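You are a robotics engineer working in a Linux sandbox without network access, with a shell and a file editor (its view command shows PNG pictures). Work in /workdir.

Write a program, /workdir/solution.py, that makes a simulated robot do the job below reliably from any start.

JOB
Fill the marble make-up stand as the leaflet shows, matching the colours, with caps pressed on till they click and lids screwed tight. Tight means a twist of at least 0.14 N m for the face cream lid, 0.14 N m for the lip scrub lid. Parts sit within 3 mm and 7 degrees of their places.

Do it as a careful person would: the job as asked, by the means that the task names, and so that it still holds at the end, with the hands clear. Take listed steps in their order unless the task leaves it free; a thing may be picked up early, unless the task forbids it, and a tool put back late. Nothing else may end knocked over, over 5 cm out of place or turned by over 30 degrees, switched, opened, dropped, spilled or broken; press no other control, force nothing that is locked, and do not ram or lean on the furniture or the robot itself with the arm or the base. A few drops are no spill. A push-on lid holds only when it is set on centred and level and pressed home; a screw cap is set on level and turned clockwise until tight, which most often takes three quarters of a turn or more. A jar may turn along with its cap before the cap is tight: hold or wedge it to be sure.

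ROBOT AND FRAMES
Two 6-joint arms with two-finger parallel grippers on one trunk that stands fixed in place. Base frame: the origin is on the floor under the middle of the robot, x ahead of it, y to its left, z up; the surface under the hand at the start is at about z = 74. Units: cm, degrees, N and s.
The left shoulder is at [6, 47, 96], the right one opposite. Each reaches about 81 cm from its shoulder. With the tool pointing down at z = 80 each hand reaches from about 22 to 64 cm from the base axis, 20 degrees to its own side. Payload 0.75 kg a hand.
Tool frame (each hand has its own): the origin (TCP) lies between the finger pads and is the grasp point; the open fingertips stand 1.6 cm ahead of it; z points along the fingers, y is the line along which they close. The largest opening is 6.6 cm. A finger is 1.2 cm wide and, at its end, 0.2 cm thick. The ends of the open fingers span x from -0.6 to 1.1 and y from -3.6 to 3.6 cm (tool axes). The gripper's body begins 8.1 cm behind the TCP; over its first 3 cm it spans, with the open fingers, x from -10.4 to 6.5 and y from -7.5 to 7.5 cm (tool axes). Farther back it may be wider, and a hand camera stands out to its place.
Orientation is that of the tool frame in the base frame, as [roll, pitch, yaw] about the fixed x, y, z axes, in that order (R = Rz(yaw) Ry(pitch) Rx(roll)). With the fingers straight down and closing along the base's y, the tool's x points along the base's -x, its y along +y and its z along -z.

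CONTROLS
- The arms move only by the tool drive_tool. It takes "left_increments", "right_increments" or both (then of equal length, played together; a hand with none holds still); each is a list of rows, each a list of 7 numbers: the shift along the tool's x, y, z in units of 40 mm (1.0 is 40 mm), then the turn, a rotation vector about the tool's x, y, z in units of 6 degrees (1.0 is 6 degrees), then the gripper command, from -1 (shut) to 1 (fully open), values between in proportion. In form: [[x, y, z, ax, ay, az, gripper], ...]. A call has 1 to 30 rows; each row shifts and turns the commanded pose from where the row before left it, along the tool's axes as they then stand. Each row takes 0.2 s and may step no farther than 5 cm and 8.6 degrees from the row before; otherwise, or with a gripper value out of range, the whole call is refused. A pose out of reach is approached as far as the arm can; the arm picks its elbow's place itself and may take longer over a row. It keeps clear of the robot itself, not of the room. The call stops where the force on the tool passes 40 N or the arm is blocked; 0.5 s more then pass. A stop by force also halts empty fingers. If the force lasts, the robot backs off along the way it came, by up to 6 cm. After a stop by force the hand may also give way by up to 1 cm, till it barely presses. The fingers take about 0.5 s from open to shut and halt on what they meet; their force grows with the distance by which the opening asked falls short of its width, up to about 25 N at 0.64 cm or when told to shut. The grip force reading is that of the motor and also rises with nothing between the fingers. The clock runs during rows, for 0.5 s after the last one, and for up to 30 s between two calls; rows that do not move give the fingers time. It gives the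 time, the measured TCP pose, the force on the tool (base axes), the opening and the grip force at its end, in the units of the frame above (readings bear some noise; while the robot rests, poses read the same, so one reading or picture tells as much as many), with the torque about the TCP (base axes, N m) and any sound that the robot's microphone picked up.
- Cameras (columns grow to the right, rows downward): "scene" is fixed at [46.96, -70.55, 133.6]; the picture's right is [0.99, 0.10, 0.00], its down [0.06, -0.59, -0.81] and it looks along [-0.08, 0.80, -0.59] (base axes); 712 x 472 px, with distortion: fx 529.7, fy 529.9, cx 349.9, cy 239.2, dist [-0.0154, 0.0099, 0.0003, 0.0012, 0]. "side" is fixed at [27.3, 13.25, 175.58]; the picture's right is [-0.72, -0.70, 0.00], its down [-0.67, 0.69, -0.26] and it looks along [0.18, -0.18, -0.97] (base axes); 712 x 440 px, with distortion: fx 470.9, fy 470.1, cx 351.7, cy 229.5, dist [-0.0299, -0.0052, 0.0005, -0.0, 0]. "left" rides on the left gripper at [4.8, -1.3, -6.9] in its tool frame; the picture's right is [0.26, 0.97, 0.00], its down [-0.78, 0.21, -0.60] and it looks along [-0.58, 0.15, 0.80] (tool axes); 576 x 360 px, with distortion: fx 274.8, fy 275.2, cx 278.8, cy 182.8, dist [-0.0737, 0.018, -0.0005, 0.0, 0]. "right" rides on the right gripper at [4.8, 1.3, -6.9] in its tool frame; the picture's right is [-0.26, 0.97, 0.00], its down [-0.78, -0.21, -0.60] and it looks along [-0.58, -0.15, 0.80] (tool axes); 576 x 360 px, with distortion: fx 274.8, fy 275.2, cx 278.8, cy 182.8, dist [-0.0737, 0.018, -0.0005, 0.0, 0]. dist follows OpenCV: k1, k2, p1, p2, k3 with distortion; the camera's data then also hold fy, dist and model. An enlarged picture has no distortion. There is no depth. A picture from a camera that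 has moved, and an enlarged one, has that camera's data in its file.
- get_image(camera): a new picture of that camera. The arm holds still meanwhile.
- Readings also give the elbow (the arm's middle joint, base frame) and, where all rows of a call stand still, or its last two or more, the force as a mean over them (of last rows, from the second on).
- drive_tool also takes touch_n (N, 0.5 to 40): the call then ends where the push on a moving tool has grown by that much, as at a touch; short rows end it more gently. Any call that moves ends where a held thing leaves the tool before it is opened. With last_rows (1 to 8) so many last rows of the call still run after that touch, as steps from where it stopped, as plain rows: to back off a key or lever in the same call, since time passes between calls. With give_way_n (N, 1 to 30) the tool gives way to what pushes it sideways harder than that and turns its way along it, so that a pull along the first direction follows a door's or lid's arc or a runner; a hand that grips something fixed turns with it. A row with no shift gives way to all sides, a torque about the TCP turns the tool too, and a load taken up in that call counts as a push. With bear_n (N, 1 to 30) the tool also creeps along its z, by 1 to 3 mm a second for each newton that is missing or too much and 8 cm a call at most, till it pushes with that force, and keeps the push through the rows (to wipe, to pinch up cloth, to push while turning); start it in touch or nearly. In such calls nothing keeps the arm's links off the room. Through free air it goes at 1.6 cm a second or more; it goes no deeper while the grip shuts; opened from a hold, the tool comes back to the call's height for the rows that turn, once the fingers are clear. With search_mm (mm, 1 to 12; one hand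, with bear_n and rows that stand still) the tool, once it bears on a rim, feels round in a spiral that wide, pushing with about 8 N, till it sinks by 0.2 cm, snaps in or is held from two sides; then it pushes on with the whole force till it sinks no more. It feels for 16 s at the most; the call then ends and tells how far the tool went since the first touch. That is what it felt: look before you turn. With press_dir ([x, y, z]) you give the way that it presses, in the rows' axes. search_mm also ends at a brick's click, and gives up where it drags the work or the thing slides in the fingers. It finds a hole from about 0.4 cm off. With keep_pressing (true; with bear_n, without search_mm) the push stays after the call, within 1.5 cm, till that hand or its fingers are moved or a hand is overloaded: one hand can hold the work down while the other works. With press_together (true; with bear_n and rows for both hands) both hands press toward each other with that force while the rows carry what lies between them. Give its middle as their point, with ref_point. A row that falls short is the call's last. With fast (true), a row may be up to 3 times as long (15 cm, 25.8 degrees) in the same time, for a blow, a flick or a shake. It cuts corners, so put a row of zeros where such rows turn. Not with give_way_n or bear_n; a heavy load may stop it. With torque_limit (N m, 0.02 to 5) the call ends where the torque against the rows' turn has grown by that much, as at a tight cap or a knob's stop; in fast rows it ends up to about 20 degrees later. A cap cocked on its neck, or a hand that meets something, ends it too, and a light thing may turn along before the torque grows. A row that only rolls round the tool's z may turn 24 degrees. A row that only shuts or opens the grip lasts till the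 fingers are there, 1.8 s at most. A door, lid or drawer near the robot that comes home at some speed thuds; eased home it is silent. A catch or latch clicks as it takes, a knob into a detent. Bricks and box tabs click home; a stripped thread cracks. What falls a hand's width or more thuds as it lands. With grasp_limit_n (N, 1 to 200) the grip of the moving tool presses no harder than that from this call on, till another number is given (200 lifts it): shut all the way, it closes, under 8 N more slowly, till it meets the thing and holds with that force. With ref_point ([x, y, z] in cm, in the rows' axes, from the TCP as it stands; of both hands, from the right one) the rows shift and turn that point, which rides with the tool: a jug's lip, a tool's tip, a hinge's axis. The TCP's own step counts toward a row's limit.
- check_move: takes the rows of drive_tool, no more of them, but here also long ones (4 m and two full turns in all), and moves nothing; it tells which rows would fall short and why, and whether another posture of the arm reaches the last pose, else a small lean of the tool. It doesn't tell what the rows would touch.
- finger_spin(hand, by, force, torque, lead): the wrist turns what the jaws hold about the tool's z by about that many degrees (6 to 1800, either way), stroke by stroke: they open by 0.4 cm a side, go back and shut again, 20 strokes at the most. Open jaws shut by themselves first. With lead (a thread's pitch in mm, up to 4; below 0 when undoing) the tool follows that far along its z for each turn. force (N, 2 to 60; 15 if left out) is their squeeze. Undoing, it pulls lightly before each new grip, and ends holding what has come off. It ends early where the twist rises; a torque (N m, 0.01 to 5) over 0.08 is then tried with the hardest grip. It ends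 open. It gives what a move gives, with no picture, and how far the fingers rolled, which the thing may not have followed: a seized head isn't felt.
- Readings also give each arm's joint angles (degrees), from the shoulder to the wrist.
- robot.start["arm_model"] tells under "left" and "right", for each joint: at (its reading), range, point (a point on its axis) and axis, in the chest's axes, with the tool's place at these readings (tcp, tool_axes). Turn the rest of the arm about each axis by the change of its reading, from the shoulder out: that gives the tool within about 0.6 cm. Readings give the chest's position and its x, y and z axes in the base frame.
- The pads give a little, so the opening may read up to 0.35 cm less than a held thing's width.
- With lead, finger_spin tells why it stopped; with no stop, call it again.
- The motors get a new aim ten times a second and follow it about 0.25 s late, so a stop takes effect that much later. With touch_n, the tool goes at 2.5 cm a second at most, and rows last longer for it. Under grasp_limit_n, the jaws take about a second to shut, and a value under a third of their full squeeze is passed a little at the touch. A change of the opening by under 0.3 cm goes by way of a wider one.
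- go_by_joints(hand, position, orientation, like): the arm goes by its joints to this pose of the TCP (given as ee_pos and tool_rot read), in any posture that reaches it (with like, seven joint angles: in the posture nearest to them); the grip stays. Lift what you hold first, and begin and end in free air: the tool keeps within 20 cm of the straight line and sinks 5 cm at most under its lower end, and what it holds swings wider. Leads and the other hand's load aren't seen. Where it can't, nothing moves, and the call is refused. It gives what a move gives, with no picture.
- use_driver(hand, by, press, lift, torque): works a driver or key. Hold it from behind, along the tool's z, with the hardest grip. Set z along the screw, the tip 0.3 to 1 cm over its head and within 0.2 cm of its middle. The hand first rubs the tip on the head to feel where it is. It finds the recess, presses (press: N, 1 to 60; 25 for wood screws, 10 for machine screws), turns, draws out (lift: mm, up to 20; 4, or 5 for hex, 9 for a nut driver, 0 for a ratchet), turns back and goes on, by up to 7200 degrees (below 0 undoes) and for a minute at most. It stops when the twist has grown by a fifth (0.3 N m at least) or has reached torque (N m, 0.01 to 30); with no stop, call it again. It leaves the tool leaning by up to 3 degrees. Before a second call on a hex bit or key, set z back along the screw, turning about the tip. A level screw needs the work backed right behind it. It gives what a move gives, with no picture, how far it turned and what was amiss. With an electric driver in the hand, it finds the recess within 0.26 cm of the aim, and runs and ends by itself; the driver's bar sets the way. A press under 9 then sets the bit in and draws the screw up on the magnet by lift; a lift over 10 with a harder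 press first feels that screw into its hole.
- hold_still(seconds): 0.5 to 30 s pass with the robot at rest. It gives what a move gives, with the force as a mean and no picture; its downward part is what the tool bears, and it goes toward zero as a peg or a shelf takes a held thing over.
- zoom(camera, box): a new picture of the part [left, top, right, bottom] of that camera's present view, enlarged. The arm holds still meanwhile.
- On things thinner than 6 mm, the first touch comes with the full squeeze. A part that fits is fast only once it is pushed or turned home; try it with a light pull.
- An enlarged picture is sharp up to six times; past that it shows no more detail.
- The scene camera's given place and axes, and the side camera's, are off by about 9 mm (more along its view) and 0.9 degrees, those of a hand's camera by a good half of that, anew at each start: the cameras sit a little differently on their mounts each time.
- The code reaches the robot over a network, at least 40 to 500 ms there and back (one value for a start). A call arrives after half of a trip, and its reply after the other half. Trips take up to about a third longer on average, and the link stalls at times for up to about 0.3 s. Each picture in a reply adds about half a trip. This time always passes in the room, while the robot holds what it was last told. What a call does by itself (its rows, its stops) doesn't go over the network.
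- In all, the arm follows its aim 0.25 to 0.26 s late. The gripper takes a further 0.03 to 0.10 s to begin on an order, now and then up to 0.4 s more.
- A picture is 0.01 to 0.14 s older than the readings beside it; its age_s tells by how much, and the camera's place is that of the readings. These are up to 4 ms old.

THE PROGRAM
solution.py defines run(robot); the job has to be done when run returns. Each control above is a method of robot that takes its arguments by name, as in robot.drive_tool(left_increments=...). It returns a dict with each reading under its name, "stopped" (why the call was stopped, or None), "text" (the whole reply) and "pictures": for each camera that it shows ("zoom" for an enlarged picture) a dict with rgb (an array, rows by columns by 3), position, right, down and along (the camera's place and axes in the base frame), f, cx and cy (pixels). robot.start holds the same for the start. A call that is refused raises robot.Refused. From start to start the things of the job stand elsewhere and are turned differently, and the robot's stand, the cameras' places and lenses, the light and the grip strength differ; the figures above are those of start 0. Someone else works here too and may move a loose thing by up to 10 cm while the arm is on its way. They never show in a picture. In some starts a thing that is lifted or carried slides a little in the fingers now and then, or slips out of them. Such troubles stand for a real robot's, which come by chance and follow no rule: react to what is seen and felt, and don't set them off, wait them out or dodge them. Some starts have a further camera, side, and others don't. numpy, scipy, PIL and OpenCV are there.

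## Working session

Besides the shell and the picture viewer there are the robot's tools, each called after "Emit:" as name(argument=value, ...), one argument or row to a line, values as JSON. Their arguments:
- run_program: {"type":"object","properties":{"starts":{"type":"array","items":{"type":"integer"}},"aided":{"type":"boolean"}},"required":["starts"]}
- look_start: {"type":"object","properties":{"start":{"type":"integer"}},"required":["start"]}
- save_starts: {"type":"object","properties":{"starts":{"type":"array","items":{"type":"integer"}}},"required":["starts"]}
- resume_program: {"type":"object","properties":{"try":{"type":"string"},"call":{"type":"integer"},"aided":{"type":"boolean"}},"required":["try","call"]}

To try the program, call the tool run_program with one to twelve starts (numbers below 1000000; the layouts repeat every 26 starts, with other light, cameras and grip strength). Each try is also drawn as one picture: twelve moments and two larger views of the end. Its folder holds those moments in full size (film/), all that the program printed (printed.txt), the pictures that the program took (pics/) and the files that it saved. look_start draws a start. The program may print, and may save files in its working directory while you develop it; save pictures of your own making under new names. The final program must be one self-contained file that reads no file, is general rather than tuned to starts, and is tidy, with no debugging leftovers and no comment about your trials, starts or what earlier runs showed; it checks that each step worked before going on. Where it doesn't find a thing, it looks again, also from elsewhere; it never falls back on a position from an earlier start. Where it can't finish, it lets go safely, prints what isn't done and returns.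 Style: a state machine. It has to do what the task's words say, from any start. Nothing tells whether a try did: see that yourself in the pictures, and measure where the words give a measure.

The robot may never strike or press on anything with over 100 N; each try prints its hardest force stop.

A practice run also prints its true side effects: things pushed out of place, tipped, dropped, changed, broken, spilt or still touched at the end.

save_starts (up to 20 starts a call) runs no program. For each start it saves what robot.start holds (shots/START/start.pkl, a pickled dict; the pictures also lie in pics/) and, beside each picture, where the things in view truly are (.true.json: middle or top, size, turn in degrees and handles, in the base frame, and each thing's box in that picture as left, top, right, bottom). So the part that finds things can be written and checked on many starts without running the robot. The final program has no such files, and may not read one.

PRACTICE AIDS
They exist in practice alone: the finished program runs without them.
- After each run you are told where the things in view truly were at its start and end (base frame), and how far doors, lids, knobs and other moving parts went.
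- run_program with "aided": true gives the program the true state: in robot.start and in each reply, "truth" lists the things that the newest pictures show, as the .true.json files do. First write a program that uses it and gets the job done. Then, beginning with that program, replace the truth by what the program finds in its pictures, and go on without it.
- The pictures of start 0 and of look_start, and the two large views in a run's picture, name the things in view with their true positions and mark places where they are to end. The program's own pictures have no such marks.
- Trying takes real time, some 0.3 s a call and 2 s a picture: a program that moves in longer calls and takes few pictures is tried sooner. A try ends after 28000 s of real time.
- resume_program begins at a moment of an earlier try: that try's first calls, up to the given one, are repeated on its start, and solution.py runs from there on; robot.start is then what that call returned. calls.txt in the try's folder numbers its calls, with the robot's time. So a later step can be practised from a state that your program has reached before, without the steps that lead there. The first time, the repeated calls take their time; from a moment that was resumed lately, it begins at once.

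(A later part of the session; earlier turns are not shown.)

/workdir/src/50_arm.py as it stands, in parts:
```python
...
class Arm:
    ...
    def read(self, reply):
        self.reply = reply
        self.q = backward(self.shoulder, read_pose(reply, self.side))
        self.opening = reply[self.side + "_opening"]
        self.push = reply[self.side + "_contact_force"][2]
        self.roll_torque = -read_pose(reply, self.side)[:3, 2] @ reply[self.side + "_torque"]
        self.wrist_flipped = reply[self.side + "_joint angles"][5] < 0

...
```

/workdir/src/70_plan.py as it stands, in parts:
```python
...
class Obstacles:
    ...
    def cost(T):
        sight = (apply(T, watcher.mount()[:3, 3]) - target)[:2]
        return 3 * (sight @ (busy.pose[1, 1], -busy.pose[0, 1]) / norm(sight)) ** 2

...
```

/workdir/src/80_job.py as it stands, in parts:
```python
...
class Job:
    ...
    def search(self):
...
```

Emit:
resume_program(
  try="027_start138",
  call=1079,
  aided=true,
)

```text
start 138: the program ran to its end; ended at 1636 s after 1 calls; force stops 0; side effects: mu teal lid is still touched; picture: runs/029_start138/film.png
truly, at the start (base frame, cm): marble make-up stand middle [56.1, 5.9, 75.5], turned -101.0 degrees; red lipstick middle [39.8, 21.2, 77.2], turned -106.0 degrees; orange lipstick middle [48.1, 35.4, 77.2], turned -76.0 degrees; pink lipstick middle [39.7, 16.7, 77.2], turned -91.0 degrees; purple lipstick middle [43.2, 26.1, 77.2], turned -114.0 degrees; brown lipstick middle [54.8, 35.6, 77.2], turned -100.0 degrees; face cream pot middle [59.4, -19.0, 75.8], turned -73.0 degrees; lip scrub pot middle [61.1, 29.1, 75.8], turned -118.0 degrees; powder brush middle [67.6, -17.3, 78.1], turned -55.0 degrees; red lipstick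 cap middle [43.1, -8.6, 75.9], turned -122.0 degrees; orange lipstick cap middle [43.5, -14.1, 75.9], turned -61.0 degrees; pink lipstick cap middle [42.4, -26.3, 75.9], turned -115.0 degrees; purple lipstick cap middle [52.6, -22.0, 75.9], turned -91.0 degrees; brown lipstick cap middle [59.5, -12.7, 75.9], turned -115.0 degrees; face cream lid middle [67.5, 34.1, 74.7], turned -91.0 degrees; lip scrub lid middle [62.9, -28.6, 74.7], turned -78.0 degrees
truly, at the end (base frame, cm): marble make-up stand middle [56.1, 5.9, 75.5], turned -101.0 degrees; red lipstick middle [62.0, 15.0, 78.6], turned -23.0 degrees; orange lipstick middle [61.0, 10.0, 78.6], turned 0.0 degrees; pink lipstick middle [60.0, 5.2, 78.6], turned -125.0 degrees; purple lipstick middle [59.0, 0.3, 78.6], turned 169.0 degrees; brown lipstick middle [58.0, -4.7, 78.6], turned -179.0 degrees; face cream pot middle [54.5, 13.9, 77.7], turned -11.0 degrees; lip scrub pot middle [51.5, -0.8, 77.6], turned 169.0 degrees; powder brush middle [67.6, -17.3, 78.1], turned -55.0 degrees; red lipstick cap middle [62.0, 15.0, 80.6], turned -111.0 degrees; orange lipstick cap middle [61.0, 10.0, 80.6], turned 27.0 degrees; pink lipstick cap middle [60.0, 5.2, 80.6], turned -7.0 degrees; purple lipstick cap middle [59.0, 0.3, 80.6], turned -23.0 degrees; brown lipstick cap middle [58.0, -4.7, 80.6], turned -80.0 degrees; face cream lid middle [54.6, 13.8, 79.8], turned -106.0 degrees; lip scrub lid middle [62.9, -28.6, 74.7], turned -78.0 degrees
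time_s 1635.7
left_ee_pos [54.51, 13.96, 81.35]
left_tool_rot [-178.1, 25.6, 152.7]
left_contact_force [-5.1, 3.4, 12.1]
left_opening 3.68
left_joint angles [34.7, 41.2, 0.0, 79.4, -2.3, 33.8, 8.5]
right_ee_pos [44.05, -2.04, 97.88]
right_tool_rot [-179.0, 32.6, -127.1]
right_contact_force [-1.4, -2.0, 0.5]
right_opening 6.6
right_joint angles [49.5, 26.4, 0.0, 74.3, 1.1, 46.8, -3.7]
heard None
{'name': 'marble make-up stand', 'centre': [56.1, 5.9, 75.5], 'yaw': -101.0, 'tilt': 0, 'foot_top_z': [74.0, 77.0]}
{'name': 'face cream pot', 'centre': [54.5, 13.9, 77.7], 'yaw': -11.0, 'tilt': 1, 'foot_top_z': [75.8, 79.6]}
{'name': 'face cream lid', 'centre': [54.6, 13.8, 79.8], 'yaw': -106.0, 'tilt': 2, 'foot_top_z': [79.0, 80.6]}
{'name': 'marble make-up stand', 'centre': [56.1, 5.9, 75.5], 'yaw': -101.0, 'tilt': 0, 'foot_top_z': [74.0, 77.0]}
{'name': 'face cream pot', 'centre': [54.5, 13.9, 77.7], 'yaw': -11.0, 'tilt': 2, 'foot_top_z': [75.8, 79.6]}
{'name': 'face cream lid', 'centre': [54.6, 13.8, 79.8], 'yaw': -106.0, 'tilt': 2, 'foot_top_z': [79.0, 80.6]}
```

```bash
cd /workdir; grep -h -B2 -A1 "^    down" runs/02[0-5]*/printed.txt >/dev/null; python3 - <<'E'
import glob,re
rows=[]
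for f in sorted(glob.glob('runs/02[0-5]*/printed.txt')):
    L=open(f).read().split('\n');part=None
    for i,l in enumerate(L):
        m=re.search(r'PICK (\w+ ?\w*) at.*(left|right) cost.*halt (.*)',l)
        if m: part=m.group(1);halt=m.group(3);side=m.group(2)
        if l.startswith('    down') and part and 'lid' in part and halt=='None':
            g=L[i-1] if L[i-1].startswith('    gate') else ''
            print(f.split('/')[1],part,side,l[9:].replace('TRUE','')[:120])
E
```

```text
020_start52 teal lid left [ 0.6 -0.7  2.8] op 3.8 push 9.5  [49.8, 13.5, 79.8] foot 79.0 tilt 0 yaw -103.0 
020_start52 yellow lid right [0.7 0.5 2.5] op 3.82 push 8.1  [49.6, -1.4, 79.8] foot 79.0 tilt 0 yaw -111.0 
020_start53 teal lid left [0.7 0.3 3.1] op 3.73 push 9.4  [51.1, 14.2, 79.8] foot 79.0 tilt 1 yaw -104.0 
020_start53 yellow lid right [1.2 0.4 2.6] op 3.71 push 8.2  [49.6, -0.7, 79.8] foot 79.0 tilt 0 yaw -103.0 
020_start54 teal lid left [ 0.1 -0.2  3. ] op 3.72 push 7.7  [51.4, 11.1, 79.8] foot 79.0 tilt 1 yaw -106.0 
020_start54 yellow lid right [1.6 0.7 2.1] op 3.74 push 7.4  [47.1, -3.3, 79.8] foot 79.0 tilt 0 yaw -78.0 
020_start56 teal lid left [0.1 0.7 2.3] op 3.68 push 6.9  [51.1, 11.0, 79.8] foot 79.0 tilt 1 yaw -69.0 
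020_start56 yellow lid right [0.2 0.3 2.3] op 3.72 push 9.2  [47.1, -3.5, 79.7] foot 79.0 tilt 0 yaw -78.0 
020_start58 teal lid left [ 0.3 -0.4  2.7] op 3.8 push 8.1  [51.1, 12.2, 79.8] foot 79.0 tilt 1 yaw -116.0 
020_start58 yellow lid right [0.4 0.8 2.2] op 3.82 push 9.8  [51.3, -2.6, 79.8] foot 79.0 tilt 1 yaw -90.0 
020_start59 teal lid left [0.9 0.2 2.7] op 3.71 push 7.7  [53.4, 15.1, 79.8] foot 79.0 tilt 1 yaw -122.0 
020_start59 yellow lid right [1.5 0.4 2.3] op 3.79 push 8.4  [54.9, 0.1, 79.8] foot 79.0 tilt 1 yaw -101.0 
020_start61 teal lid left [ 0.2 -0.6  3.1] op 3.81 push 10.2  [51.4, 14.7, 79.8] foot 79.0 tilt 1 yaw -120.0 
020_start61 yellow lid right [0.7 0.3 2.4] op 3.78 push 7.0  [46.1, 0.8, 79.8] foot 79.0 tilt 1 yaw -85.0 
020_start62 teal lid left [0.7 0.8 3.4] op 3.77 push 9.4  [56.0, 14.0, 79.8] foot 79.0 tilt 1 yaw -139.0 
020_start62 yellow lid right [1.7 0.7 2.8] op 3.8 push 9.8  [53.7, -0.8, 79.8] foot 79.0 tilt 0 yaw -124.0 
020_start63 teal lid left [ 0.7 -0.9  2.3] op 3.74 push 11.6  [53.7, 12.8, 79.8] foot 79.0 tilt 1 yaw -66.0 
020_start63 yellow lid right [0.3 0.6 2.2] op 3.81 push 6.7  [51.9, -2.0, 79.8] foot 79.0 tilt 0 yaw -55.0 
020_start64 teal lid left [ 1.3 -0.5  3.6] op 3.81 push 6.6  [53.4, 13.0, 79.8] foot 79.0 tilt 2 yaw -42.0 
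020_start64 yellow lid right [1.4 0.6 2.5] op 3.83 push 9.3  [51.6, -1.8, 79.8] foot 79.0 tilt 0 yaw -58.0 
021_start78 teal lid left [0.2 0.4 2.6] op 3.7 push 6.8  [49.8, 13.5, 79.8] foot 79.0 tilt 0 yaw -116.0 
021_start78 yellow lid left [ 0.6 -1.   2.7] op 3.69 push 8.3  [49.6, -1.6, 79.8] foot 79.0 tilt 0 yaw -155.0 
021_start80 teal lid left [ 0.3 -0.5  3.4] op 3.82 push 11.2  [51.5, 11.0, 79.8] foot 79.0 tilt 0 yaw -91.0 
021_start80 yellow lid right [0.8 0.4 2.6] op 3.76 push 6.7  [47.1, -3.3, 79.8] foot 79.0 tilt 0 yaw -73.0 
021_start81 teal lid left [ 0.5 -2.3  7.6] op 3.78 push 7.2  [53.2, 13.5, 80.3] foot 79.4 tilt 1 yaw -67.0 
021_start81 teal lid left [ 0.6 -0.5  2.8] op 3.78 push 9.4  [53.2, 13.6, 79.8] foot 79.0 tilt 0 yaw -67.0 
021_start81 yellow lid right [0.3 0.2 3.6] op 3.72 push 8.9  [53.7, -1.2, 79.8] foot 79.0 tilt 1 yaw -59.0 
021_start83 teal lid left [ 2.  -1.4  5.1] op 3.81 push 7.9  [53.7, 14.7, 80.0] foot 78.9 tilt 8 yaw -32.0 
021_start83 teal lid left [1.7 0.  2.5] op 3.81 push 7.9  [54.1, 14.6, 79.8] foot 79.0 tilt 1 yaw -32.0 
021_start83 yellow lid right [0.7 0.6 5.6] op 3.75 push 8.2  [48.4, 0.9, 80.1] foot 79.3 tilt 1 yaw -20.0 
021_start83 yellow lid right [0.3 0.8 2.2] op 3.75 push 7.4  [48.2, 0.8, 79.8] foot 79.0 tilt 1 yaw -20.0 
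021_start85 teal lid left [ 0.  -0.4  2.1] op 3.73 push 7.4  [53.4, 15.0, 79.8] foot 79.0 tilt 1 yaw -62.0 
021_start85 yellow lid right [1.2 0.7 2.8] op 3.76 push 8.2  [54.9, 0.2, 79.8] foot 79.0 tilt 0 yaw -111.0 
021_start86 yellow lid right [0.6 1.1 2.8] op 3.79 push 7.5  [51.5, -0.7, 79.8] foot 79.0 tilt 0 yaw -58.0 
021_start86 teal lid left [ 1.4 -0.5  3.2] op 3.69 push 7.3  [54.6, 13.9, 79.8] foot 79.0 tilt 2 yaw -146.0 
021_start88 teal lid left [ 0.8 -0.2  3. ] op 3.71 push 10.1  [56.0, 13.9, 79.7] foot 79.0 tilt 0 yaw -135.0 
021_start88 yellow lid right [1.6 1.  2.2] op 3.74 push 8.8  [53.6, -0.8, 79.7] foot 79.0 tilt 0 yaw -45.0 
021_start90 teal lid left [ 0.1 -0.3  3.1] op 3.74 push 9.0  [53.3, 13.0, 79.8] foot 79.0 tilt 1 yaw -35.0 
021_start90 yellow lid right [-0.   0.8  2. ] op 3.83 push 7.8  [51.5, -1.8, 79.8] foot 79.0 tilt 0 yaw -24.0 
025_start40 teal lid left [ 0.6 -0.6  2.1] op 3.73 push 8.5  [50.3, 12.2, 79.7] foot 79.0 tilt 0 yaw -94.0 
025_start40 yellow lid right [0.5 0.5 3. ] op 3.82 push 6.7  [51.8, -2.6, 79.8] foot 79.0 tilt 0 yaw -62.0 
025_start41 teal lid left [ 0.9 -0.   2.8] op 3.72 push 9.1  [54.2, 23.7, 79.8] foot 79.0 tilt 0 yaw -123.0 
025_start41 yellow lid left [ 0.5 -0.3  3. ] op 3.8 push 9.4  [52.3, 8.9, 79.8] foot 79.0 tilt 1 yaw -32.0 
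025_start48 teal lid left [ 1.1 -0.3  3. ] op 3.8 push 9.0  [49.7, 15.0, 79.8] foot 79.0 tilt 0 yaw -68.0 
025_start48 yellow lid right [ 0.5 -0.2  2.3] op 3.72 push 7.3  [51.2, 0.0, 79.8] foot 79.0 tilt 0 yaw -31.0 
025_start66 teal lid left [0.7 0.2 3.1] op 3.68 push 9.0  [50.3, 12.3, 79.7] foot 79.0 tilt 0 yaw -99.0 
025_start66 yellow lid right [-0.2 -0.4  2.7] op 3.81 push 9.1  [51.7, -2.6, 79.8] foot 79.0 tilt 0 yaw -61.0 
025_start74 teal lid left [0.3 0.4 2.8] op 3.81 push 8.9  [49.7, 15.0, 79.7] foot 79.0 tilt 0 yaw -71.0 
025_start74 yellow lid right [1.1 1.2 2.2] op 3.76 push 8.0  [51.2, 0.1, 79.8] foot 79.0 tilt 0 yaw -33.0 
025_start92 teal lid left [ 0.5 -0.3  2.6] op 3.74 push 7.1  [50.3, 12.3, 79.8] foot 79.0 tilt 0 yaw -96.0 
025_start92 yellow lid right [-0.1 -0.5  2.3] op 3.81 push 7.3  [51.8, -2.5, 79.8] foot 79.0 tilt 0 yaw -68.0 
```

```bash
cd /workdir && cp old/final_b.py solution.py; cat exp/inject.py exp/e23.py exp/e24.py; grep -n "def likeness" -A32 src/30_vision.py; grep -n "def shown" -A22 src/60_scene.py; cat ed.py
```

```text
class Inject:
    """debug only: lets the held part go at a random row of a carry"""
    def __init__(s,robot,want): s.robot,s.want,s.left=robot,want,None
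    def __getattr__(s,n): return getattr(s.robot,n)
    def drive_tool(s,**k):
        job=DEBUG.job;(key,rows),=k.items()
        if not(job and job.leg and job.held is not None and key.startswith(job.arm.side) and DEBUG.st in('CARRY',)):
            if DEBUG.st!='CARRY': s.left=None
            return s.robot.drive_tool(**k)
        if s.left is None:
            s.left=10**6
            if s.want(job):
                q=job.arm.joints_for(job.leg.put);n=max(norm(job.leg.put[:3,3]-job.arm.pose[:3,3])/2.2,np.degrees(np.abs(q-job.arm.q).max())/2.6)
                s.left=int(RNG.uniform(0,.9)*n)
        if s.left>=len(rows): s.left-=len(rows);return s.robot.drive_tool(**k)
        g=min(1,2*(job.arm.opening+.7)/6.6-1)
        rows=rows[:s.left]+[r[:6]+[g] for r in rows[s.left:s.left+3]];s.left=10**6
        s.robot.drive_tool(**{key:rows})
        r=dict(s.robot.drive_tool(**{key:[[0.]*6+[-1.]]*6}))
        r['stopped']='stopped in row 1: the held thing left the tool (INJECTED)';return r

def want(job):
    if not hasattr(job,'doomed'):
        P=job.scene.parts;job.doomed={P[RNG.integers(0,5)],P[RNG.integers(5,10)],P[RNG.integers(12,14)],P[RNG.choice([10,11,14])]}
        job.doomed={p for p in sorted(job.doomed,key=lambda p:p.name) if p.kind=='lid' or RNG.random()<.6}
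    if job.part not in job.doomed: return False
    job.doomed.remove(job.part);return True
def run(robot):
    global RNG
    RNG=np.random.default_rng(int(abs(robot.start['left_ee_pos'][0])*1000)+7)
    try: _run(Inject(robot,want))
    finally: print(' '*2500)
def _choose(self):
    sc=self.scene
    print('LEAF',sc.leaflet[:2,3],round(np.degrees(heading(sc.leaflet[:,0]))),'STAND',sc.stand[:3,3],'missing',[p.name for p in sc.parts if p.pose is None])
    pickle.dump(dict(stand=sc.stand,leaflet=sc.leaflet,colours=sc.colours,parts=[p.pose for p in sc.parts],arms=[(a.errors,a.base) for a in self.arms],start={k:v for k,v in self.arms[0].robot.start.items()}),open('scene.pkl','wb'))
    return State.FINISH
Job.choose=_choose
152:    def likeness(self, shape, T, clear):
153-        """How well the picture shows a shape (0 to 1), and how many of its pixels can be seen."""
154-        shape = facing(shape, T)
155-        clouds = [apply(T, piece.points) for piece in shape]
156-        if min(cloud[:, 2].min() for cloud in clouds) < 1:
157-            return 0.0, 0
158-        uv = self.project(np.vstack(clouds))
159-        band = int(max(2, 0.3 * self.f / T[2, 3]))
160-        low, high = np.floor(uv.min(axis=0)).astype(int) - 2 * band, np.ceil(uv.max(axis=0)).astype(int) + 2 * band
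161-        if np.any(high < 0) or np.any(low >= self.size) or np.any(high - low > 3 * self.size):
162-            return 0.0, 0
163-        paint = np.zeros((high - low)[::-1], np.uint8)
164-        for k in sorted(range(len(shape)), key=lambda k: (shape[k].face is not None, -norm(clouds[k].mean(axis=0)))):
165-            points, hull = self.outline(clouds[k])
166-            cv2.fillConvexPoly(paint, np.round((points[hull] - low) * 8).astype(np.int32), k + 1, shift=3)
167-        whole = np.count_nonzero(paint)
168-        around = cv2.dilate(paint, np.ones((2 * band + 1,) * 2, np.uint8)) > 0
169-        (x0, y0), (x1, y1) = np.maximum(low, 0), np.minimum(high, self.size)
170-        here = np.s_[y0:y1, x0:x1]
171-        own = np.s_[y0 - low[1]:y1 - low[1], x0 - low[0]:x1 - low[0]]
172-        free = clear[here] > 0.5
173-        paint, around = paint[own] * free, around[own] & free & (paint[own] == 0)
174-        counts = np.array([np.count_nonzero(paint == k + 1) for k in range(len(shape))])
175-        if counts.sum() < max(12, 0.4 * whole):
176-            return 0.0, 0
177-        fills = [self.share(p.colour, here)[paint == k + 1].sum() / max(1, counts[k]) for k, p in enumerate(shape)]
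178-        colours = {p.colour.split()[-1] for p in shape} - {"gold", "grey", "black"}
179-        spill = sum(self.share(colour, here)[around].sum() for colour in colours)
180-        fill = np.average(fills, weights=np.sqrt(counts))
181-        return float(fill * counts.sum() / (counts.sum() + 1.5 * spill)), int(counts.sum())
182-
183-    def rim(self, shape, T, spacing):
184-        """For each piece: points of its outline, their pixels and outward normals."""
229:    def shown(self, views, part, pose):
230-        """The likeness of a part in a pose, apart from what is hidden."""
231-        return self.likeness(views, part, pose, [self.clear_for(view, part, pose) for view in views])
232-
233-    def refine(self, views, part, pose, across, upright=0.08, tipping=1e-4):
234-        """Fits a part's pose; the sigmas tell how far it may be off."""
235-        middle = part.middle(pose)
236-
237-        def moved(x):
238-            return shifted(turned(pose, rot_vec(x[3:6]), middle), x[:3])
239-        items = [(v, part.shape, lambda x, v=v: part.seen_in(v, moved(x), x[6]), self.clear_for(v, part, pose))
240-                 for v in views]
241-        scale = max(v.f / norm(middle - v.pose[:3, 3]) for v in views)
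242-        reach = int(np.clip(max(across, upright) * scale, 4, 24))
243-        sigma = [across, across, upright, tipping, tipping, 0.25, part.gloss()]
244-        return part.levelled(moved(fit_contours(items, sigma, (reach, reach // 2 + 1, 3)).x))
245-
246-    def guesses(self, view, part, clear, fallen):
247-        """Poses in which a part may rest behind the patches of its colour, each with its likeness."""
248-        shares = {"lipstick": (0.25, 0.5, 0.9), "cap": (0.5, 0.9), "pot": (0.3, 0.6), "lid": (0.6,), "brush": (0.85,)}
249-        floors = [(TABLE_Z, self.on_free_table)] + [(TABLE_Z + STAND_HEIGHT, self.over_stand)] * fallen
250-        blobs = zip(*view.blobs(part.colour, clear))
251-        for (pixel, size), (level, borne), stances in itertools.product(blobs, floors, part.stances(fallen)):
def sub(p,*pairs):
    p='/workdir/'+p;s=open(p).read()
    for a,b in pairs:
        assert a in s,(p,a)
        s=s.replace(a,b)
    open(p,'w').write(s)
def cut(p,a,b,new):
    p='/workdir/'+p;s=open(p).read();i=s.index(a);j=s.index(b,i) if b else len(s)
    open(p,'w').write(s[:i]+new+s[j:])
```

```bash
cd /workdir && cat src/70_plan.py; sed -n 1,40p src/00_head.py
```

```text
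# ------------------------------------------------------------------ planning

PAD = np.array([0.3, 0.0, 0.8])     # the middle between the fingertips, in the tool frame
TRAVEL_Z = TABLE_Z + 11.0           # a carried part's foot is lifted this high
LEAST_LIFT = 5.5
PLATFORM_X, PLATFORM_Z = 23.0, 84.0
MOST_TILT = 61                      # degrees between the fingers and the vertical
EASY = 7.0                          # a way that costs less than this is taken at once
STRETCH = 40.0                      # a way that costs more than this eats into the safety margins
RELAY = (37.0, 0.0)                 # both hands reach this spot well


def box_points(xs, ys, zs, spacing):
    axes = [np.linspace(a, b, int((b - a) / spacing) + 2) for a, b in (xs, ys, zs)]
    return np.array(list(itertools.product(*axes)))


def hand_points(arm, opening):
    """Points on the hand, and how much room each of them needs."""
    points = []
    for z in (1.46, 0.8, 0, -1, -2, -3, -4.5, -6, -7.5):
        x0, x1, y0, y1 = (np.interp(-z, [-f[0] for f in FINGER], [f[k] for f in FINGER]) for k in range(1, 5))
        points += [(x, side * (opening / 2 + y), z) for side in (1, -1)
                   for x, y in ((x0, y0), (x1, y0), (x0, y1), (x1, y1), ((x0 + x1) / 2, y1))]
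    camera = -1.3 * arm.sign
    points = np.vstack([points, box_points((-2.2, 2.2), (-7.5, 7.5), (-11, -8.1), 2.3),
                        box_points((3.6, 6.5), (camera - 2.2, camera + 2.2), (-9.5, -6.3), 2.3),
                        box_points((-10.4, -5.5), (-2.4, 2.4), (-14.5, -9.5), 2.6),
                        box_points((-3.5, 3.5), (-3, 3), (-19, -12), 4)])
    return points, np.minimum(0.1 + 0.06 * (1.46 - points[:, 2]), 0.7)


class Obstacles:
    """What the hand must keep off, with the parts as upright cylinders."""

    def __init__(self, scene, *without, foreseen=()):
        self.to_stand, self.to_leaflet = inverse(scene.stand), inverse(scene.leaflet)
        things = [(part, part.pose) for part in scene.known(*without)]
        things += [(part, scene.goal_of(part)) for part in foreseen]
        self.posts = np.array([(0, 0, 0, 0)] + [post for thing in things for post in self.posts_of(*thing)])

    @staticmethod
    def posts_of(part, T):
        size = part.size
        top = part.heights(T)[1]
        if not plumb(T):
            along = np.clip(np.linspace(0, size.height, 5), 0.6, size.height - 0.6)
            return [(x, y, size.radius, top) for x, y, _ in apply(T, np.outer(along, UP))]
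        if part.kind == "pot" and lean(T) < 90:
            corners = apply(T, [(x, y, 2.9) for x in (-1.1, 1.1) for y in (-1.1, 1.1)])
            return [(x, y, 1.3, z) for x, y, z in corners] + [(*T[:2, 3], 1.5, top)]
        return [(*T[:2, 3], size.radius, top)]

    def room(self, points, needs):
        """The least room that the points have to spare: above the table and the stand, and from all else."""
        local = apply(self.to_stand, points)
        beside = (np.abs(local[:, :2]) - STAND_HALF).max(axis=1) - 0.25
        floor = np.minimum(local[:, 2], np.maximum(beside, local[:, 2] - STAND_HEIGHT))
        across = norm(points[:, None, :2] - self.posts[:, :2], axis=2) - self.posts[:, 2] - 0.2
        posts = np.maximum(across, points[:, 2:] - self.posts[:, 3] - 0.1).min(axis=1)
        u, v, z = apply(self.to_leaflet, points).T
        leaflet = np.maximum(np.abs(u) - LEAFLET_HALF - 2, z * np.sin(LEAFLET_LEAN) - v * np.cos(LEAFLET_LEAN) - 0.5)
        platform = np.maximum(points[:, 0] - PLATFORM_X, points[:, 2] - PLATFORM_Z)
        return (floor - needs).min(), (np.minimum(posts, np.minimum(leaflet, platform)) - needs).min()


Hold = namedtuple("Hold", "cost tool")
# One move of a part by one hand: to its goal (halt is None), or to a halt on the way.
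Leg = namedtuple("Leg", "cost part arm grip pick put halt")


def grasp(grip, pose, turn, tilt):
    """The tool's pose for holding a part, turned and tilted by degrees against the part's axis."""
    R = pose[:3, :3] @ tool_axes(radians(turn), radians(tilt))
    return frame(R, apply(pose, UP * grip.height) - R @ PAD)


def lifted(arm, part, pose, tool):
    """The tool's pose straight above, at the height for carrying; a fallen part gets room for being turned."""
    low = part.heights(pose)[0] if lean(pose) < 15 else apply(tool, PAD)[2] - 0.8 * part.size.height
    return arm.within_reach(shifted(tool, UP * max(TRAVEL_Z - low, LEAST_LIFT)))


def hold_cost(arm, obstacles, hand, tool, leeway=0):
    """How awkward a pose of the hand is; None where it takes more of the safety margins than the share leeway."""
    q = arm.joints_for(tool)
    tilt, margin = 180 - lean(tool), joint_margin(q)
    taken = max((tilt - MOST_TILT) / 9.5, -margin / 2.6)
    if taken > leeway:
        return None
    elbow = arm.elbow_at(shifted(tool, UP * LEAST_LIFT))
    floor, room = obstacles.room(apply(tool, hand[0]), hand[1])
    taken = max(taken, (EASY_ELBOW - elbow) / (EASY_ELBOW - LEAST_ELBOW), -min(floor, room) / 0.4)
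    if taken > leeway:
        return None
    camera_on_top = tool[2, 0] > 0.1
    return (4 * np.exp(-room / 0.7) + 2.5 * np.exp(-margin / 15) + 1.5 * np.exp((EASY_ELBOW - elbow) / 7)
            + (q[3] / 1.2) ** 2 + (q[5] / 2.2) ** 2 + (tilt / 45) ** 2 + 2 * camera_on_top
            + (taken > 0) * (STRETCH + 8 * taken))


def holds(arms, obstacles, grips, pose, shunned=(), leeway=0):
    """For each arm, grip and tilt against the part's axis, the best way to hold a part in this pose.

    Ways like the shunned ones, which have failed before, count as more awkward."""
    best = {}
    tilts = [tilt for tilt in range(-175, 181, 5) if abs(abs(tilt) - lean(pose)) <= MOST_TILT + 9 * leeway]
    for arm, grip in itertools.product(arms, grips):
        hand = hand_points(arm, grip.opening)
        for tilt, turn in itertools.product(tilts, range(0, 360, 180 if lying(pose) else grip.pitch)):
            tool, key = grasp(grip, pose, turn, tilt), (arm, grip, tilt)
            cost = hold_cost(arm, obstacles, hand, tool, leeway)
            if cost is not None:
                cost += sum(other is arm and np.sum(T[:3, :3] * tool[:3, :3]) > 2.8 for other, T in shunned)
                best[key] = min(best.get(key, Hold(np.inf, None)), Hold(cost, tool), key=lambda hold: hold.cost)
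    return best


def best_leg(part, picks, puts, halt=None, further=0.0):
    """The cheapest leg between two poses of a part; further is the cost of the rest of its way."""
    legs = [Leg(pick.cost + puts[key].cost + further, part, *key[:2], pick.tool, puts[key].tool, halt)
            for key, pick in picks.items() if key in puts]
    return cheapest(legs)


def cheapest(legs):
    return min(filter(None, legs), key=lambda leg: leg.cost, default=None)


def cost_of(leg):
    return leg.cost if leg else np.inf


def free_spots(scene, part, parking):
    """Spots with room around them: within both hands' reach, or for parking, well away from there."""
    obstacles = Obstacles(scene, part)
    points = np.array([(x, y, TABLE_Z) for x in np.arange(33, 56, 1.5) for y in np.arange(-36, 37, 1.5)])
    room = (norm(points[:, None, :2] - obstacles.posts[:, :2], axis=2) - obstacles.posts[:, 2]).min(axis=1)
    off_stand = (np.abs(apply(obstacles.to_stand, points)[:, :2]) - STAND_HALF).max(axis=1)
    room, away = np.minimum(room, off_stand + 1), norm(points[:, :2] - RELAY, axis=1)
    if parking:
        merit = np.minimum(room, 8) + 0.3 * np.minimum(np.minimum(away, off_stand + 4), 16)
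        merit -= 0.03 * norm(points - part.last, axis=1)
    else:
        merit = np.minimum(room, 8) - 0.2 * away
    spots = []
    for k in np.argsort(-merit):
        if len(spots) < 3 and room[k] > 4 and all(norm(points[k] - spot) > 4 for spot in spots):
            spots.append(points[k])
    return spots


def halts(scene, part, fallen=False, parking=False):
    """Poses for setting a part down. A fallen one may be laid down again, in a better way for standing it up."""
    spots = free_spots(scene, part, parking)
    poses = [standing(*spot, yaw) for spot in spots for yaw in radians([0, 30, 60] if part.kind == "pot" else [0])]
    if fallen:
        poses += [part.laid(spot, yaw) for spot in spots[:2] for yaw in radians(range(0, 360, 30))]
    return poses


def plan(arms, scene, part, parking=False):
    """The first leg of the best way to bring a part to its goal; for parking, that leg ends out of the way."""
    obstacles, grips = Obstacles(scene, part), part.grips
    picks = holds(arms, obstacles, grips, part.pose, part.shunned, leeway=1)
    if not picks:
        return None
    puts = holds(arms, Obstacles(scene, part, part.base), grips[:1], scene.goal_of(part), part.shunned)
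    direct = None if parking else best_leg(part, picks, puts)
    if direct and direct.cost < EASY:
        return direct
    leeway = all(pick.cost > STRETCH for pick in picks.values())
    stops = [(halt, holds(arms, obstacles, grips, halt, leeway=leeway))
             for halt in halts(scene, part, part.fallen, parking)]
    onward = [best_leg(part, ways, puts) for _, ways in stops]

    def by_halt(start):
        return cheapest(best_leg(part, start, ways, halt, leg.cost + 1)
                        for (halt, ways), leg in zip(stops, onward) if leg)
    for _ in range(3 if part.fallen else 0):
        onward = [cheapest([leg, by_halt(ways)]) for (_, ways), leg in zip(stops, onward)]
    if parking and not any(onward):
        return cheapest(best_leg(part, picks, ways, halt) for halt, ways in stops)
    return cheapest([direct, by_halt(picks)])


def ease(arms, obstacles, part):
    """The cost of the easiest way to take hold of a part."""
    ways = holds(arms, obstacles, part.grips, part.pose, leeway=1)
    return min((hold.cost for hold in ways.values()), default=np.inf)


def gets_hemmed_in(arms, scene, part):
    """Whether the parts that go into the stand before this one will stand in the way of picking it up."""
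    earlier = [other for other in scene.parts if STEPS.index(other.kind) < STEPS.index(part.kind)]
    if all(other.placed for other in earlier) or not scene.over_stand(part.middle(), 14):
        return False
    loose = [other for other in scene.parts if not other.placed]
    now, later = (ease(arms, Obstacles(scene, *loose, foreseen=more), part) for more in ((), earlier))
    return later > now + 2.5


def clearing(arms, scene, part, parking=False):
    """A leg that parks a loose neighbour without which a part would be far easier to move."""
    ends = (part.middle(), scene.goal_of(part)[:3, 3])

    def gap(other):
        return min(norm((other.middle() - end)[:2]) for end in ends)
    near = sorted((other for other in scene.known(part) if other.movable and gap(other) < 15), key=gap)
    hard = cost_of(plan(arms, scene, part, parking))
    for count in (1, 2) if hard > STRETCH else ():
        for others in itertools.combinations(near[:4], count):
            poses = [other.pose for other in others]
            for other in others:
                other.pose = None
            helps = cost_of(plan(arms, scene, part, parking)) < hard - STRETCH / 2
            for other, pose in zip(others, poses):
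                other.pose = pose
            leg = helps and cheapest(plan(arms, scene, other, parking=True) for other in others)
            if leg:
                return leg
    return None


def tool_for(arm, obstacles, part, grip, held, goal, near):
    """A pose of the tool, close to another, that puts the held part at its goal, leaning as little as can be."""
    now = near @ held
    R = align(now[:3, 2], goal[:3, 2]) @ now[:3, :3]
    if part.kind == "pot":
        R = R @ rot_z(wrap(heading(R.T @ goal[:3, 0]), np.pi / 2))
    hand = hand_points(arm, grip.opening)
    spins = [0] if lying(goal) else range(-180, 180, 90 if part.kind == "pot" else 10)
    for spin, tip in sorted(itertools.product(spins, range(-4, 5)), key=lambda x: abs(x[0]) + 12 * abs(x[1])):
        tool = frame(R @ rot_z(radians(spin)), goal[:3, 3]) @ inverse(held)
        tool = turned(tool, rot_vec(radians(tip) * tool[:3, 1]), goal[:3, 3])
        if hold_cost(arm, obstacles, hand, tool, leeway=1) is not None:
            return tool
    return None


def lookout(watcher, scene, busy, target):
    """A pose from which a hand's camera sees a point from the side, on a way clear of the other arm."""
    hand = apply(busy.pose, hand_points(busy, busy.opening)[0])
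    column = cKDTree(np.vstack([hand + UP * z for z in (-9, -6, -3, 0, 4)]))
    links = cKDTree(busy.links(busy.q))
    points, needs = hand_points(watcher, WIDEST)
    obstacles = Obstacles(scene)

    def cost(T):
        sight = (apply(T, watcher.mount()[:3, 3]) - target)[:2]
        return 3 * (sight @ (busy.pose[1, 1], -busy.pose[0, 1]) / norm(sight)) ** 2

    def free(q):
        own = apply(watcher.pose_at(q), points)
        return (own[:, 2].min() > TRAVEL_Z + 1 and obstacles.room(own, needs)[1] > 2
                and min(column.query(own)[0].min(), links.query(own)[0].min() - 4,
                        column.query(watcher.links(q))[0].min() - 4) > 6)
    gazes = [(watcher.gaze(target, swing, tilt, distance), distance / 20 + abs(tilt - 35) / 30 + abs(swing - 10) / 80)
             for swing, tilt, distance in itertools.product(range(-40, 61, 20), (25, 35, 45), (28, 34, 40, 48))]
    for T, _ in sorted(gazes, key=lambda gaze: cost(gaze[0]) + gaze[1]):
        if watcher.margin(T) > 2 and all(map(free, np.linspace(watcher.joints_for(T), watcher.q, 10))):
            return T
    return None


def has_room(arm, scene, T):
    points, needs = hand_points(arm, WIDEST)
    return scene.leaflet is None or min(Obstacles(scene).room(apply(T, points), needs)) > 1.5


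def end_gazes(arms, scene, part):
    """For each arm and each end of a part, the pose that faces it best, the best first; and whether it is the top."""
    obstacles, best = Obstacles(scene, part), {}
    for is_top, arm, swing, tilt in itertools.product((True, False), arms, range(-80, 81, 20), (10, 25, 40)):
        end = apply(part.pose, UP * part.size.height * is_top)
        T = arm.reachable_gaze(end, swing, tilt, 26)
        if T is not None and has_room(arm, scene, T):
            sight = apply(T, arm.mount()[:3, 3]) - end
            sight /= norm(sight)
            square = sight @ part.pose[:3, 2] * (1 if is_top else -1)
            free = min(obstacles.room(end + np.outer(np.arange(1, 15, 0.5), sight), 0)) > 0
            if free and square > best.get((arm, is_top), (0.35,))[0]:
                best[arm, is_top] = (square, arm, T, is_top)
    return [gaze[1:] for gaze in sorted(best.values(), key=lambda gaze: -gaze[0])]


def free_turn(arm, obstacles, grip, centre):
    """By how many degrees the hand can turn a lid clockwise from where it is."""
    hand = hand_points(arm, grip.opening)
    for degrees in (10, 20, 30):
        if hold_cost(arm, obstacles, hand, turned(arm.pose, rot_z(radians(-degrees)), centre), leeway=1) is None:
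            return degrees - 10
    return 30


def stroke_for(arm, obstacles, part, pose):
    """The tool's pose at the start of the easiest stroke for screwing a lid on, and the stroke's degrees."""
    grip = part.size.grips[0]
    hand = hand_points(arm, grip.opening)
    upright = frame(p=pose[:3, 3])
    best = (np.inf, None, 0)
    for tilt in range(0, MOST_TILT, 5):
        tools = [grasp(grip, upright, turn, tilt) for turn in range(0, 360, 10)]
        costs = [hold_cost(arm, obstacles, hand, tool) for tool in tools]
        for start, steps in itertools.product(range(36), (3, 6)):
            arc = [costs[start - k] for k in range(steps + 1)]
            if None not in arc and max(arc) + 6 / steps < best[0]:
                best = (max(arc) + 6 / steps, tools[start], 10 * steps)
    return best[1:]
import itertools
import math
from collections import namedtuple
from enum import Enum, auto

import cv2
import numpy as np
from numpy import radians
from numpy.linalg import norm
from scipy.optimize import least_squares, lsq_linear
from scipy.spatial import cKDTree
from scipy.spatial.transform import Rotation

cv2.setNumThreads(1)


class Trouble(Exception):
    """A step didn't work out."""
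```

```bash
cd /workdir && sed -n 1,151p src/30_vision.py; ls runs/027_start138/pics | grep -n . | sed -n '1,3p'; cat mont2.py
```

```text
# -------------------------------------------------------------------- vision

# Each colour is a streak in the plane (log r/g, log b/g) of a picture balanced
# on the table: its two ends, its width and its range of brightness.
COLOURS = {
    "table": ((-0.10, 0.07), (-0.19, 0.15), 0.06, 42, 200),
    "grey": ((0.00, 0.00), (0.14, -0.11), 0.055, 78, 400),
    "dim": ((0.01, 0.01), (0.14, -0.07), 0.055, 42, 72),
    "black": ((-0.15, 0.12), (0.08, -0.05), 0.07, 1, 40),
    "teal": ((-0.50, 0.00), (-1.80, -0.07), 0.10, 22, 220),
    "purple": ((0.15, 0.42), (0.70, 0.92), 0.11, 22, 170),
    "pink": ((0.36, 0.12), (0.62, 0.18), 0.08, 62, 400),
    "red": ((0.90, 0.06), (2.00, 0.22), 0.13, 35, 250),
    "orange": ((0.63, -0.45), (0.80, -1.10), 0.09, 58, 400),
    "brown": ((0.23, -0.09), (0.46, -0.36), 0.07, 22, 100),
    "yellow": ((0.10, -0.42), (0.24, -1.90), 0.10, 35, 400),
}
# Shiny surfaces mirror their surroundings and so shade into other colours.
BLENDS = {
    "glossy red": {"red": 1, "pink": 0.75, "yellow": -1},
    "glossy orange": {"orange": 1, "brown": 0.7, "yellow": -1},
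    "glossy pink": {"pink": 1, "yellow": -1},
    "glossy purple": {"purple": 1, "yellow": -1},
    "glossy brown": {"brown": 1, "dim": 0.7, "black": 0.5, "yellow": -1},
    "gold": {"yellow": 1, "brown": 0.8, "orange": 0.4, "dim": 0.3},
    "printed grey": {"grey": 1, "dim": 1, "black": 0.5, "brown": 0.5},
}
TABLE_RGB = np.array([80.0, 92.0, 104.0])


def table_gain(rgb, former):
    """The gain that gives the blue table its usual colour."""
    gain = former
    for _ in range(2):
        x = rgb[::3, ::3].reshape(-1, 3) * gain
        r, g, b = x.T
        blue = (b > 1.13 * r) & (g > 1.04 * r) & (b > 1.04 * g) & (b > 55) & (g < 1.5 * r)
        if blue.mean() < 0.06:
            break
        gain = gain * TABLE_RGB / np.median(x[blue], axis=0)
    return gain


def colour_maps(rgb):
    """Each colour's share in each pixel, in hundredths above 100."""
    logs = np.log(rgb + 8)
    a, b = logs[..., 0] - logs[..., 1], logs[..., 2] - logs[..., 1]
    value = logs.max(axis=2)
    odds = {}
    for name, ((a0, b0), (a1, b1), width, low, high) in COLOURS.items():
        da, db = a1 - a0, b1 - b0
        t = np.clip(((a - a0) * da + (b - b0) * db) / (da * da + db * db), 0, 1)
        far = ((a - a0 - t * da) ** 2 + (b - b0 - t * db) ** 2) / width ** 2
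        far += ((value - np.clip(value, math.log(low + 8), math.log(high + 8))) / 0.1) ** 2
        odds[name] = (1 + far / 6) ** -4
    total = sum(odds.values())
    maps = {name: x / total for name, x in odds.items()}
    for name, blend in BLENDS.items():
        maps[name] = sum(share * maps[colour] for colour, share in blend.items())
    return {name: (100.5 + 100 * x).astype(np.uint8) for name, x in maps.items()}


def sample(image, uv):
    uv = np.asarray(uv, np.float32)
    grid = uv.reshape(-1, uv.shape[-2], 2)
    out = cv2.remap(image, grid, None, cv2.INTER_LINEAR, borderMode=cv2.BORDER_REPLICATE)
    return out.reshape(uv.shape[:-1] + image.shape[2:])


def unevenness(x, y, shades):
    """How widely shades spread about a smooth slope."""
    slope = np.c_[np.ones(len(x)), x, y]
    rest = shades - slope @ np.linalg.lstsq(slope, shades, rcond=None)[0]
    return np.ptp(np.percentile(rest, (10, 90)))


def camera_frame(picture):
    u, _, v = np.linalg.svd(np.c_[picture["right"], picture["down"], picture["along"]])
    return frame(u @ v, picture["position"])


def facing(shape, T):
    """The pieces of a shape that aren't turned away from the camera."""
    return [p for p in shape if p.face is None or (T[:3, :3] @ p.face) @ apply(T, p.points[0]) < 0]


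Contour = namedtuple("Contour", "points found normals offered")


class View:
    """A picture without distortion. Poses given to it are in camera axes."""

    def __init__(self, picture, gain):
        self.rgb = np.array(picture["rgb"], np.uint8)
        self.gain = table_gain(self.rgb, gain).astype(np.float32)
        self.f = picture["f"]
        self.centre = np.array([picture["cx"], picture["cy"]])
        self.size = np.array(self.rgb.shape[1::-1])
        self.maps = colour_maps(cv2.GaussianBlur(self.rgb * self.gain, (0, 0), 0.6))
        self.clear = np.ones(self.rgb.shape[:2], np.uint8)
        self.pose = self.tool = self.q = self.opening = None

    def share(self, colour, region):
        return self.maps[colour][region] / 100 - 1

    def share_at(self, colour, uv):
        return sample(self.maps[colour], uv) / 100 - 1

    def project(self, points):
        return points[..., :2] / np.maximum(points[..., 2:], 0.3) * self.f + self.centre

    def rays(self, uv):
        uv = np.atleast_2d(uv)
        return np.c_[(uv - self.centre) / self.f, np.ones(len(uv))]

    def on_level(self, uv, z):
        """Where the rays through pixels meet a level plane, and the area of a pixel there."""
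        rays = self.rays(uv) @ self.pose[:3, :3].T
        fall = np.maximum(-rays[:, 2], 1e-3)
        depth = (self.pose[2, 3] - z) / fall
        return self.pose[:3, 3] + rays * depth[:, None], (depth / self.f) ** 2 / fall

    def blobs(self, colour, clear):
        """The middles and the sizes of the patches of a colour."""
        mask = (self.share(colour, np.s_[:]) > 0.6) & (clear > 0.5)
        _, _, stats, middles = cv2.connectedComponentsWithStats(mask.astype(np.uint8), connectivity=4)
        keep = np.flatnonzero(stats[1:, cv2.CC_STAT_AREA] >= 8) + 1
        return middles[keep], stats[keep, cv2.CC_STAT_AREA]

    def inside(self, uv, margin=0):
        return np.all((uv >= margin) & (uv <= self.size - 1 - margin), axis=-1)

    def outline(self, points):
        uv = self.project(points)
        return uv, cv2.convexHull(uv.astype(np.float32), returnPoints=False)[:, 0]

    def cover(self, shape, T, grow=0):
        """The pixels that a shape takes up."""
        mask = np.zeros(self.clear.shape, np.uint8)
        for piece in shape:
            points = apply(T, piece.points)
            points = points[points[:, 2] > 0.5]
            if len(points) > 2:
                uv, hull = self.outline(points)
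                cv2.fillConvexPoly(mask, np.round(uv[hull] * 8).astype(np.int32), 1, shift=3)
        if grow:
            mask = cv2.dilate(mask, np.ones((2 * grow + 1,) * 2, np.uint8))
        return mask

1:000_left.json
2:000_left.png
3:000_right.json
import glob,re,sys,cv2,numpy as np
run,t0,t1=sys.argv[1],float(sys.argv[2]),float(sys.argv[3])
Z=[(int(l.split()[0]),float(l.split()[1])) for l in open(f'runs/{run}/calls.txt') if l[0].isdigit() and 'zoom' in l]
fs=sorted(glob.glob(f'runs/{run}/pics/*_zoom.png'),key=lambda f:int(re.findall(r'(\d+)_zoom',f)[0]))
ims=[]
for (n,t),f in zip(Z,fs):
    if t0<=t<=t1:
        im=cv2.resize(cv2.imread(f)[::-1,::-1],(384,240),interpolation=cv2.INTER_AREA);im=np.clip(im*1.3,0,255).astype(np.uint8)
        cv2.putText(im,f'{n} {t:.0f}s',(4,16),0,.55,(0,255,255),1);ims.append(im)
ims=ims[:20]
while len(ims)%4: ims.append(ims[0]*0)
cv2.imwrite('pics/a.png',np.vstack([np.hstack(ims[i:i+4]) for i in range(0,len(ims),4)]))
```

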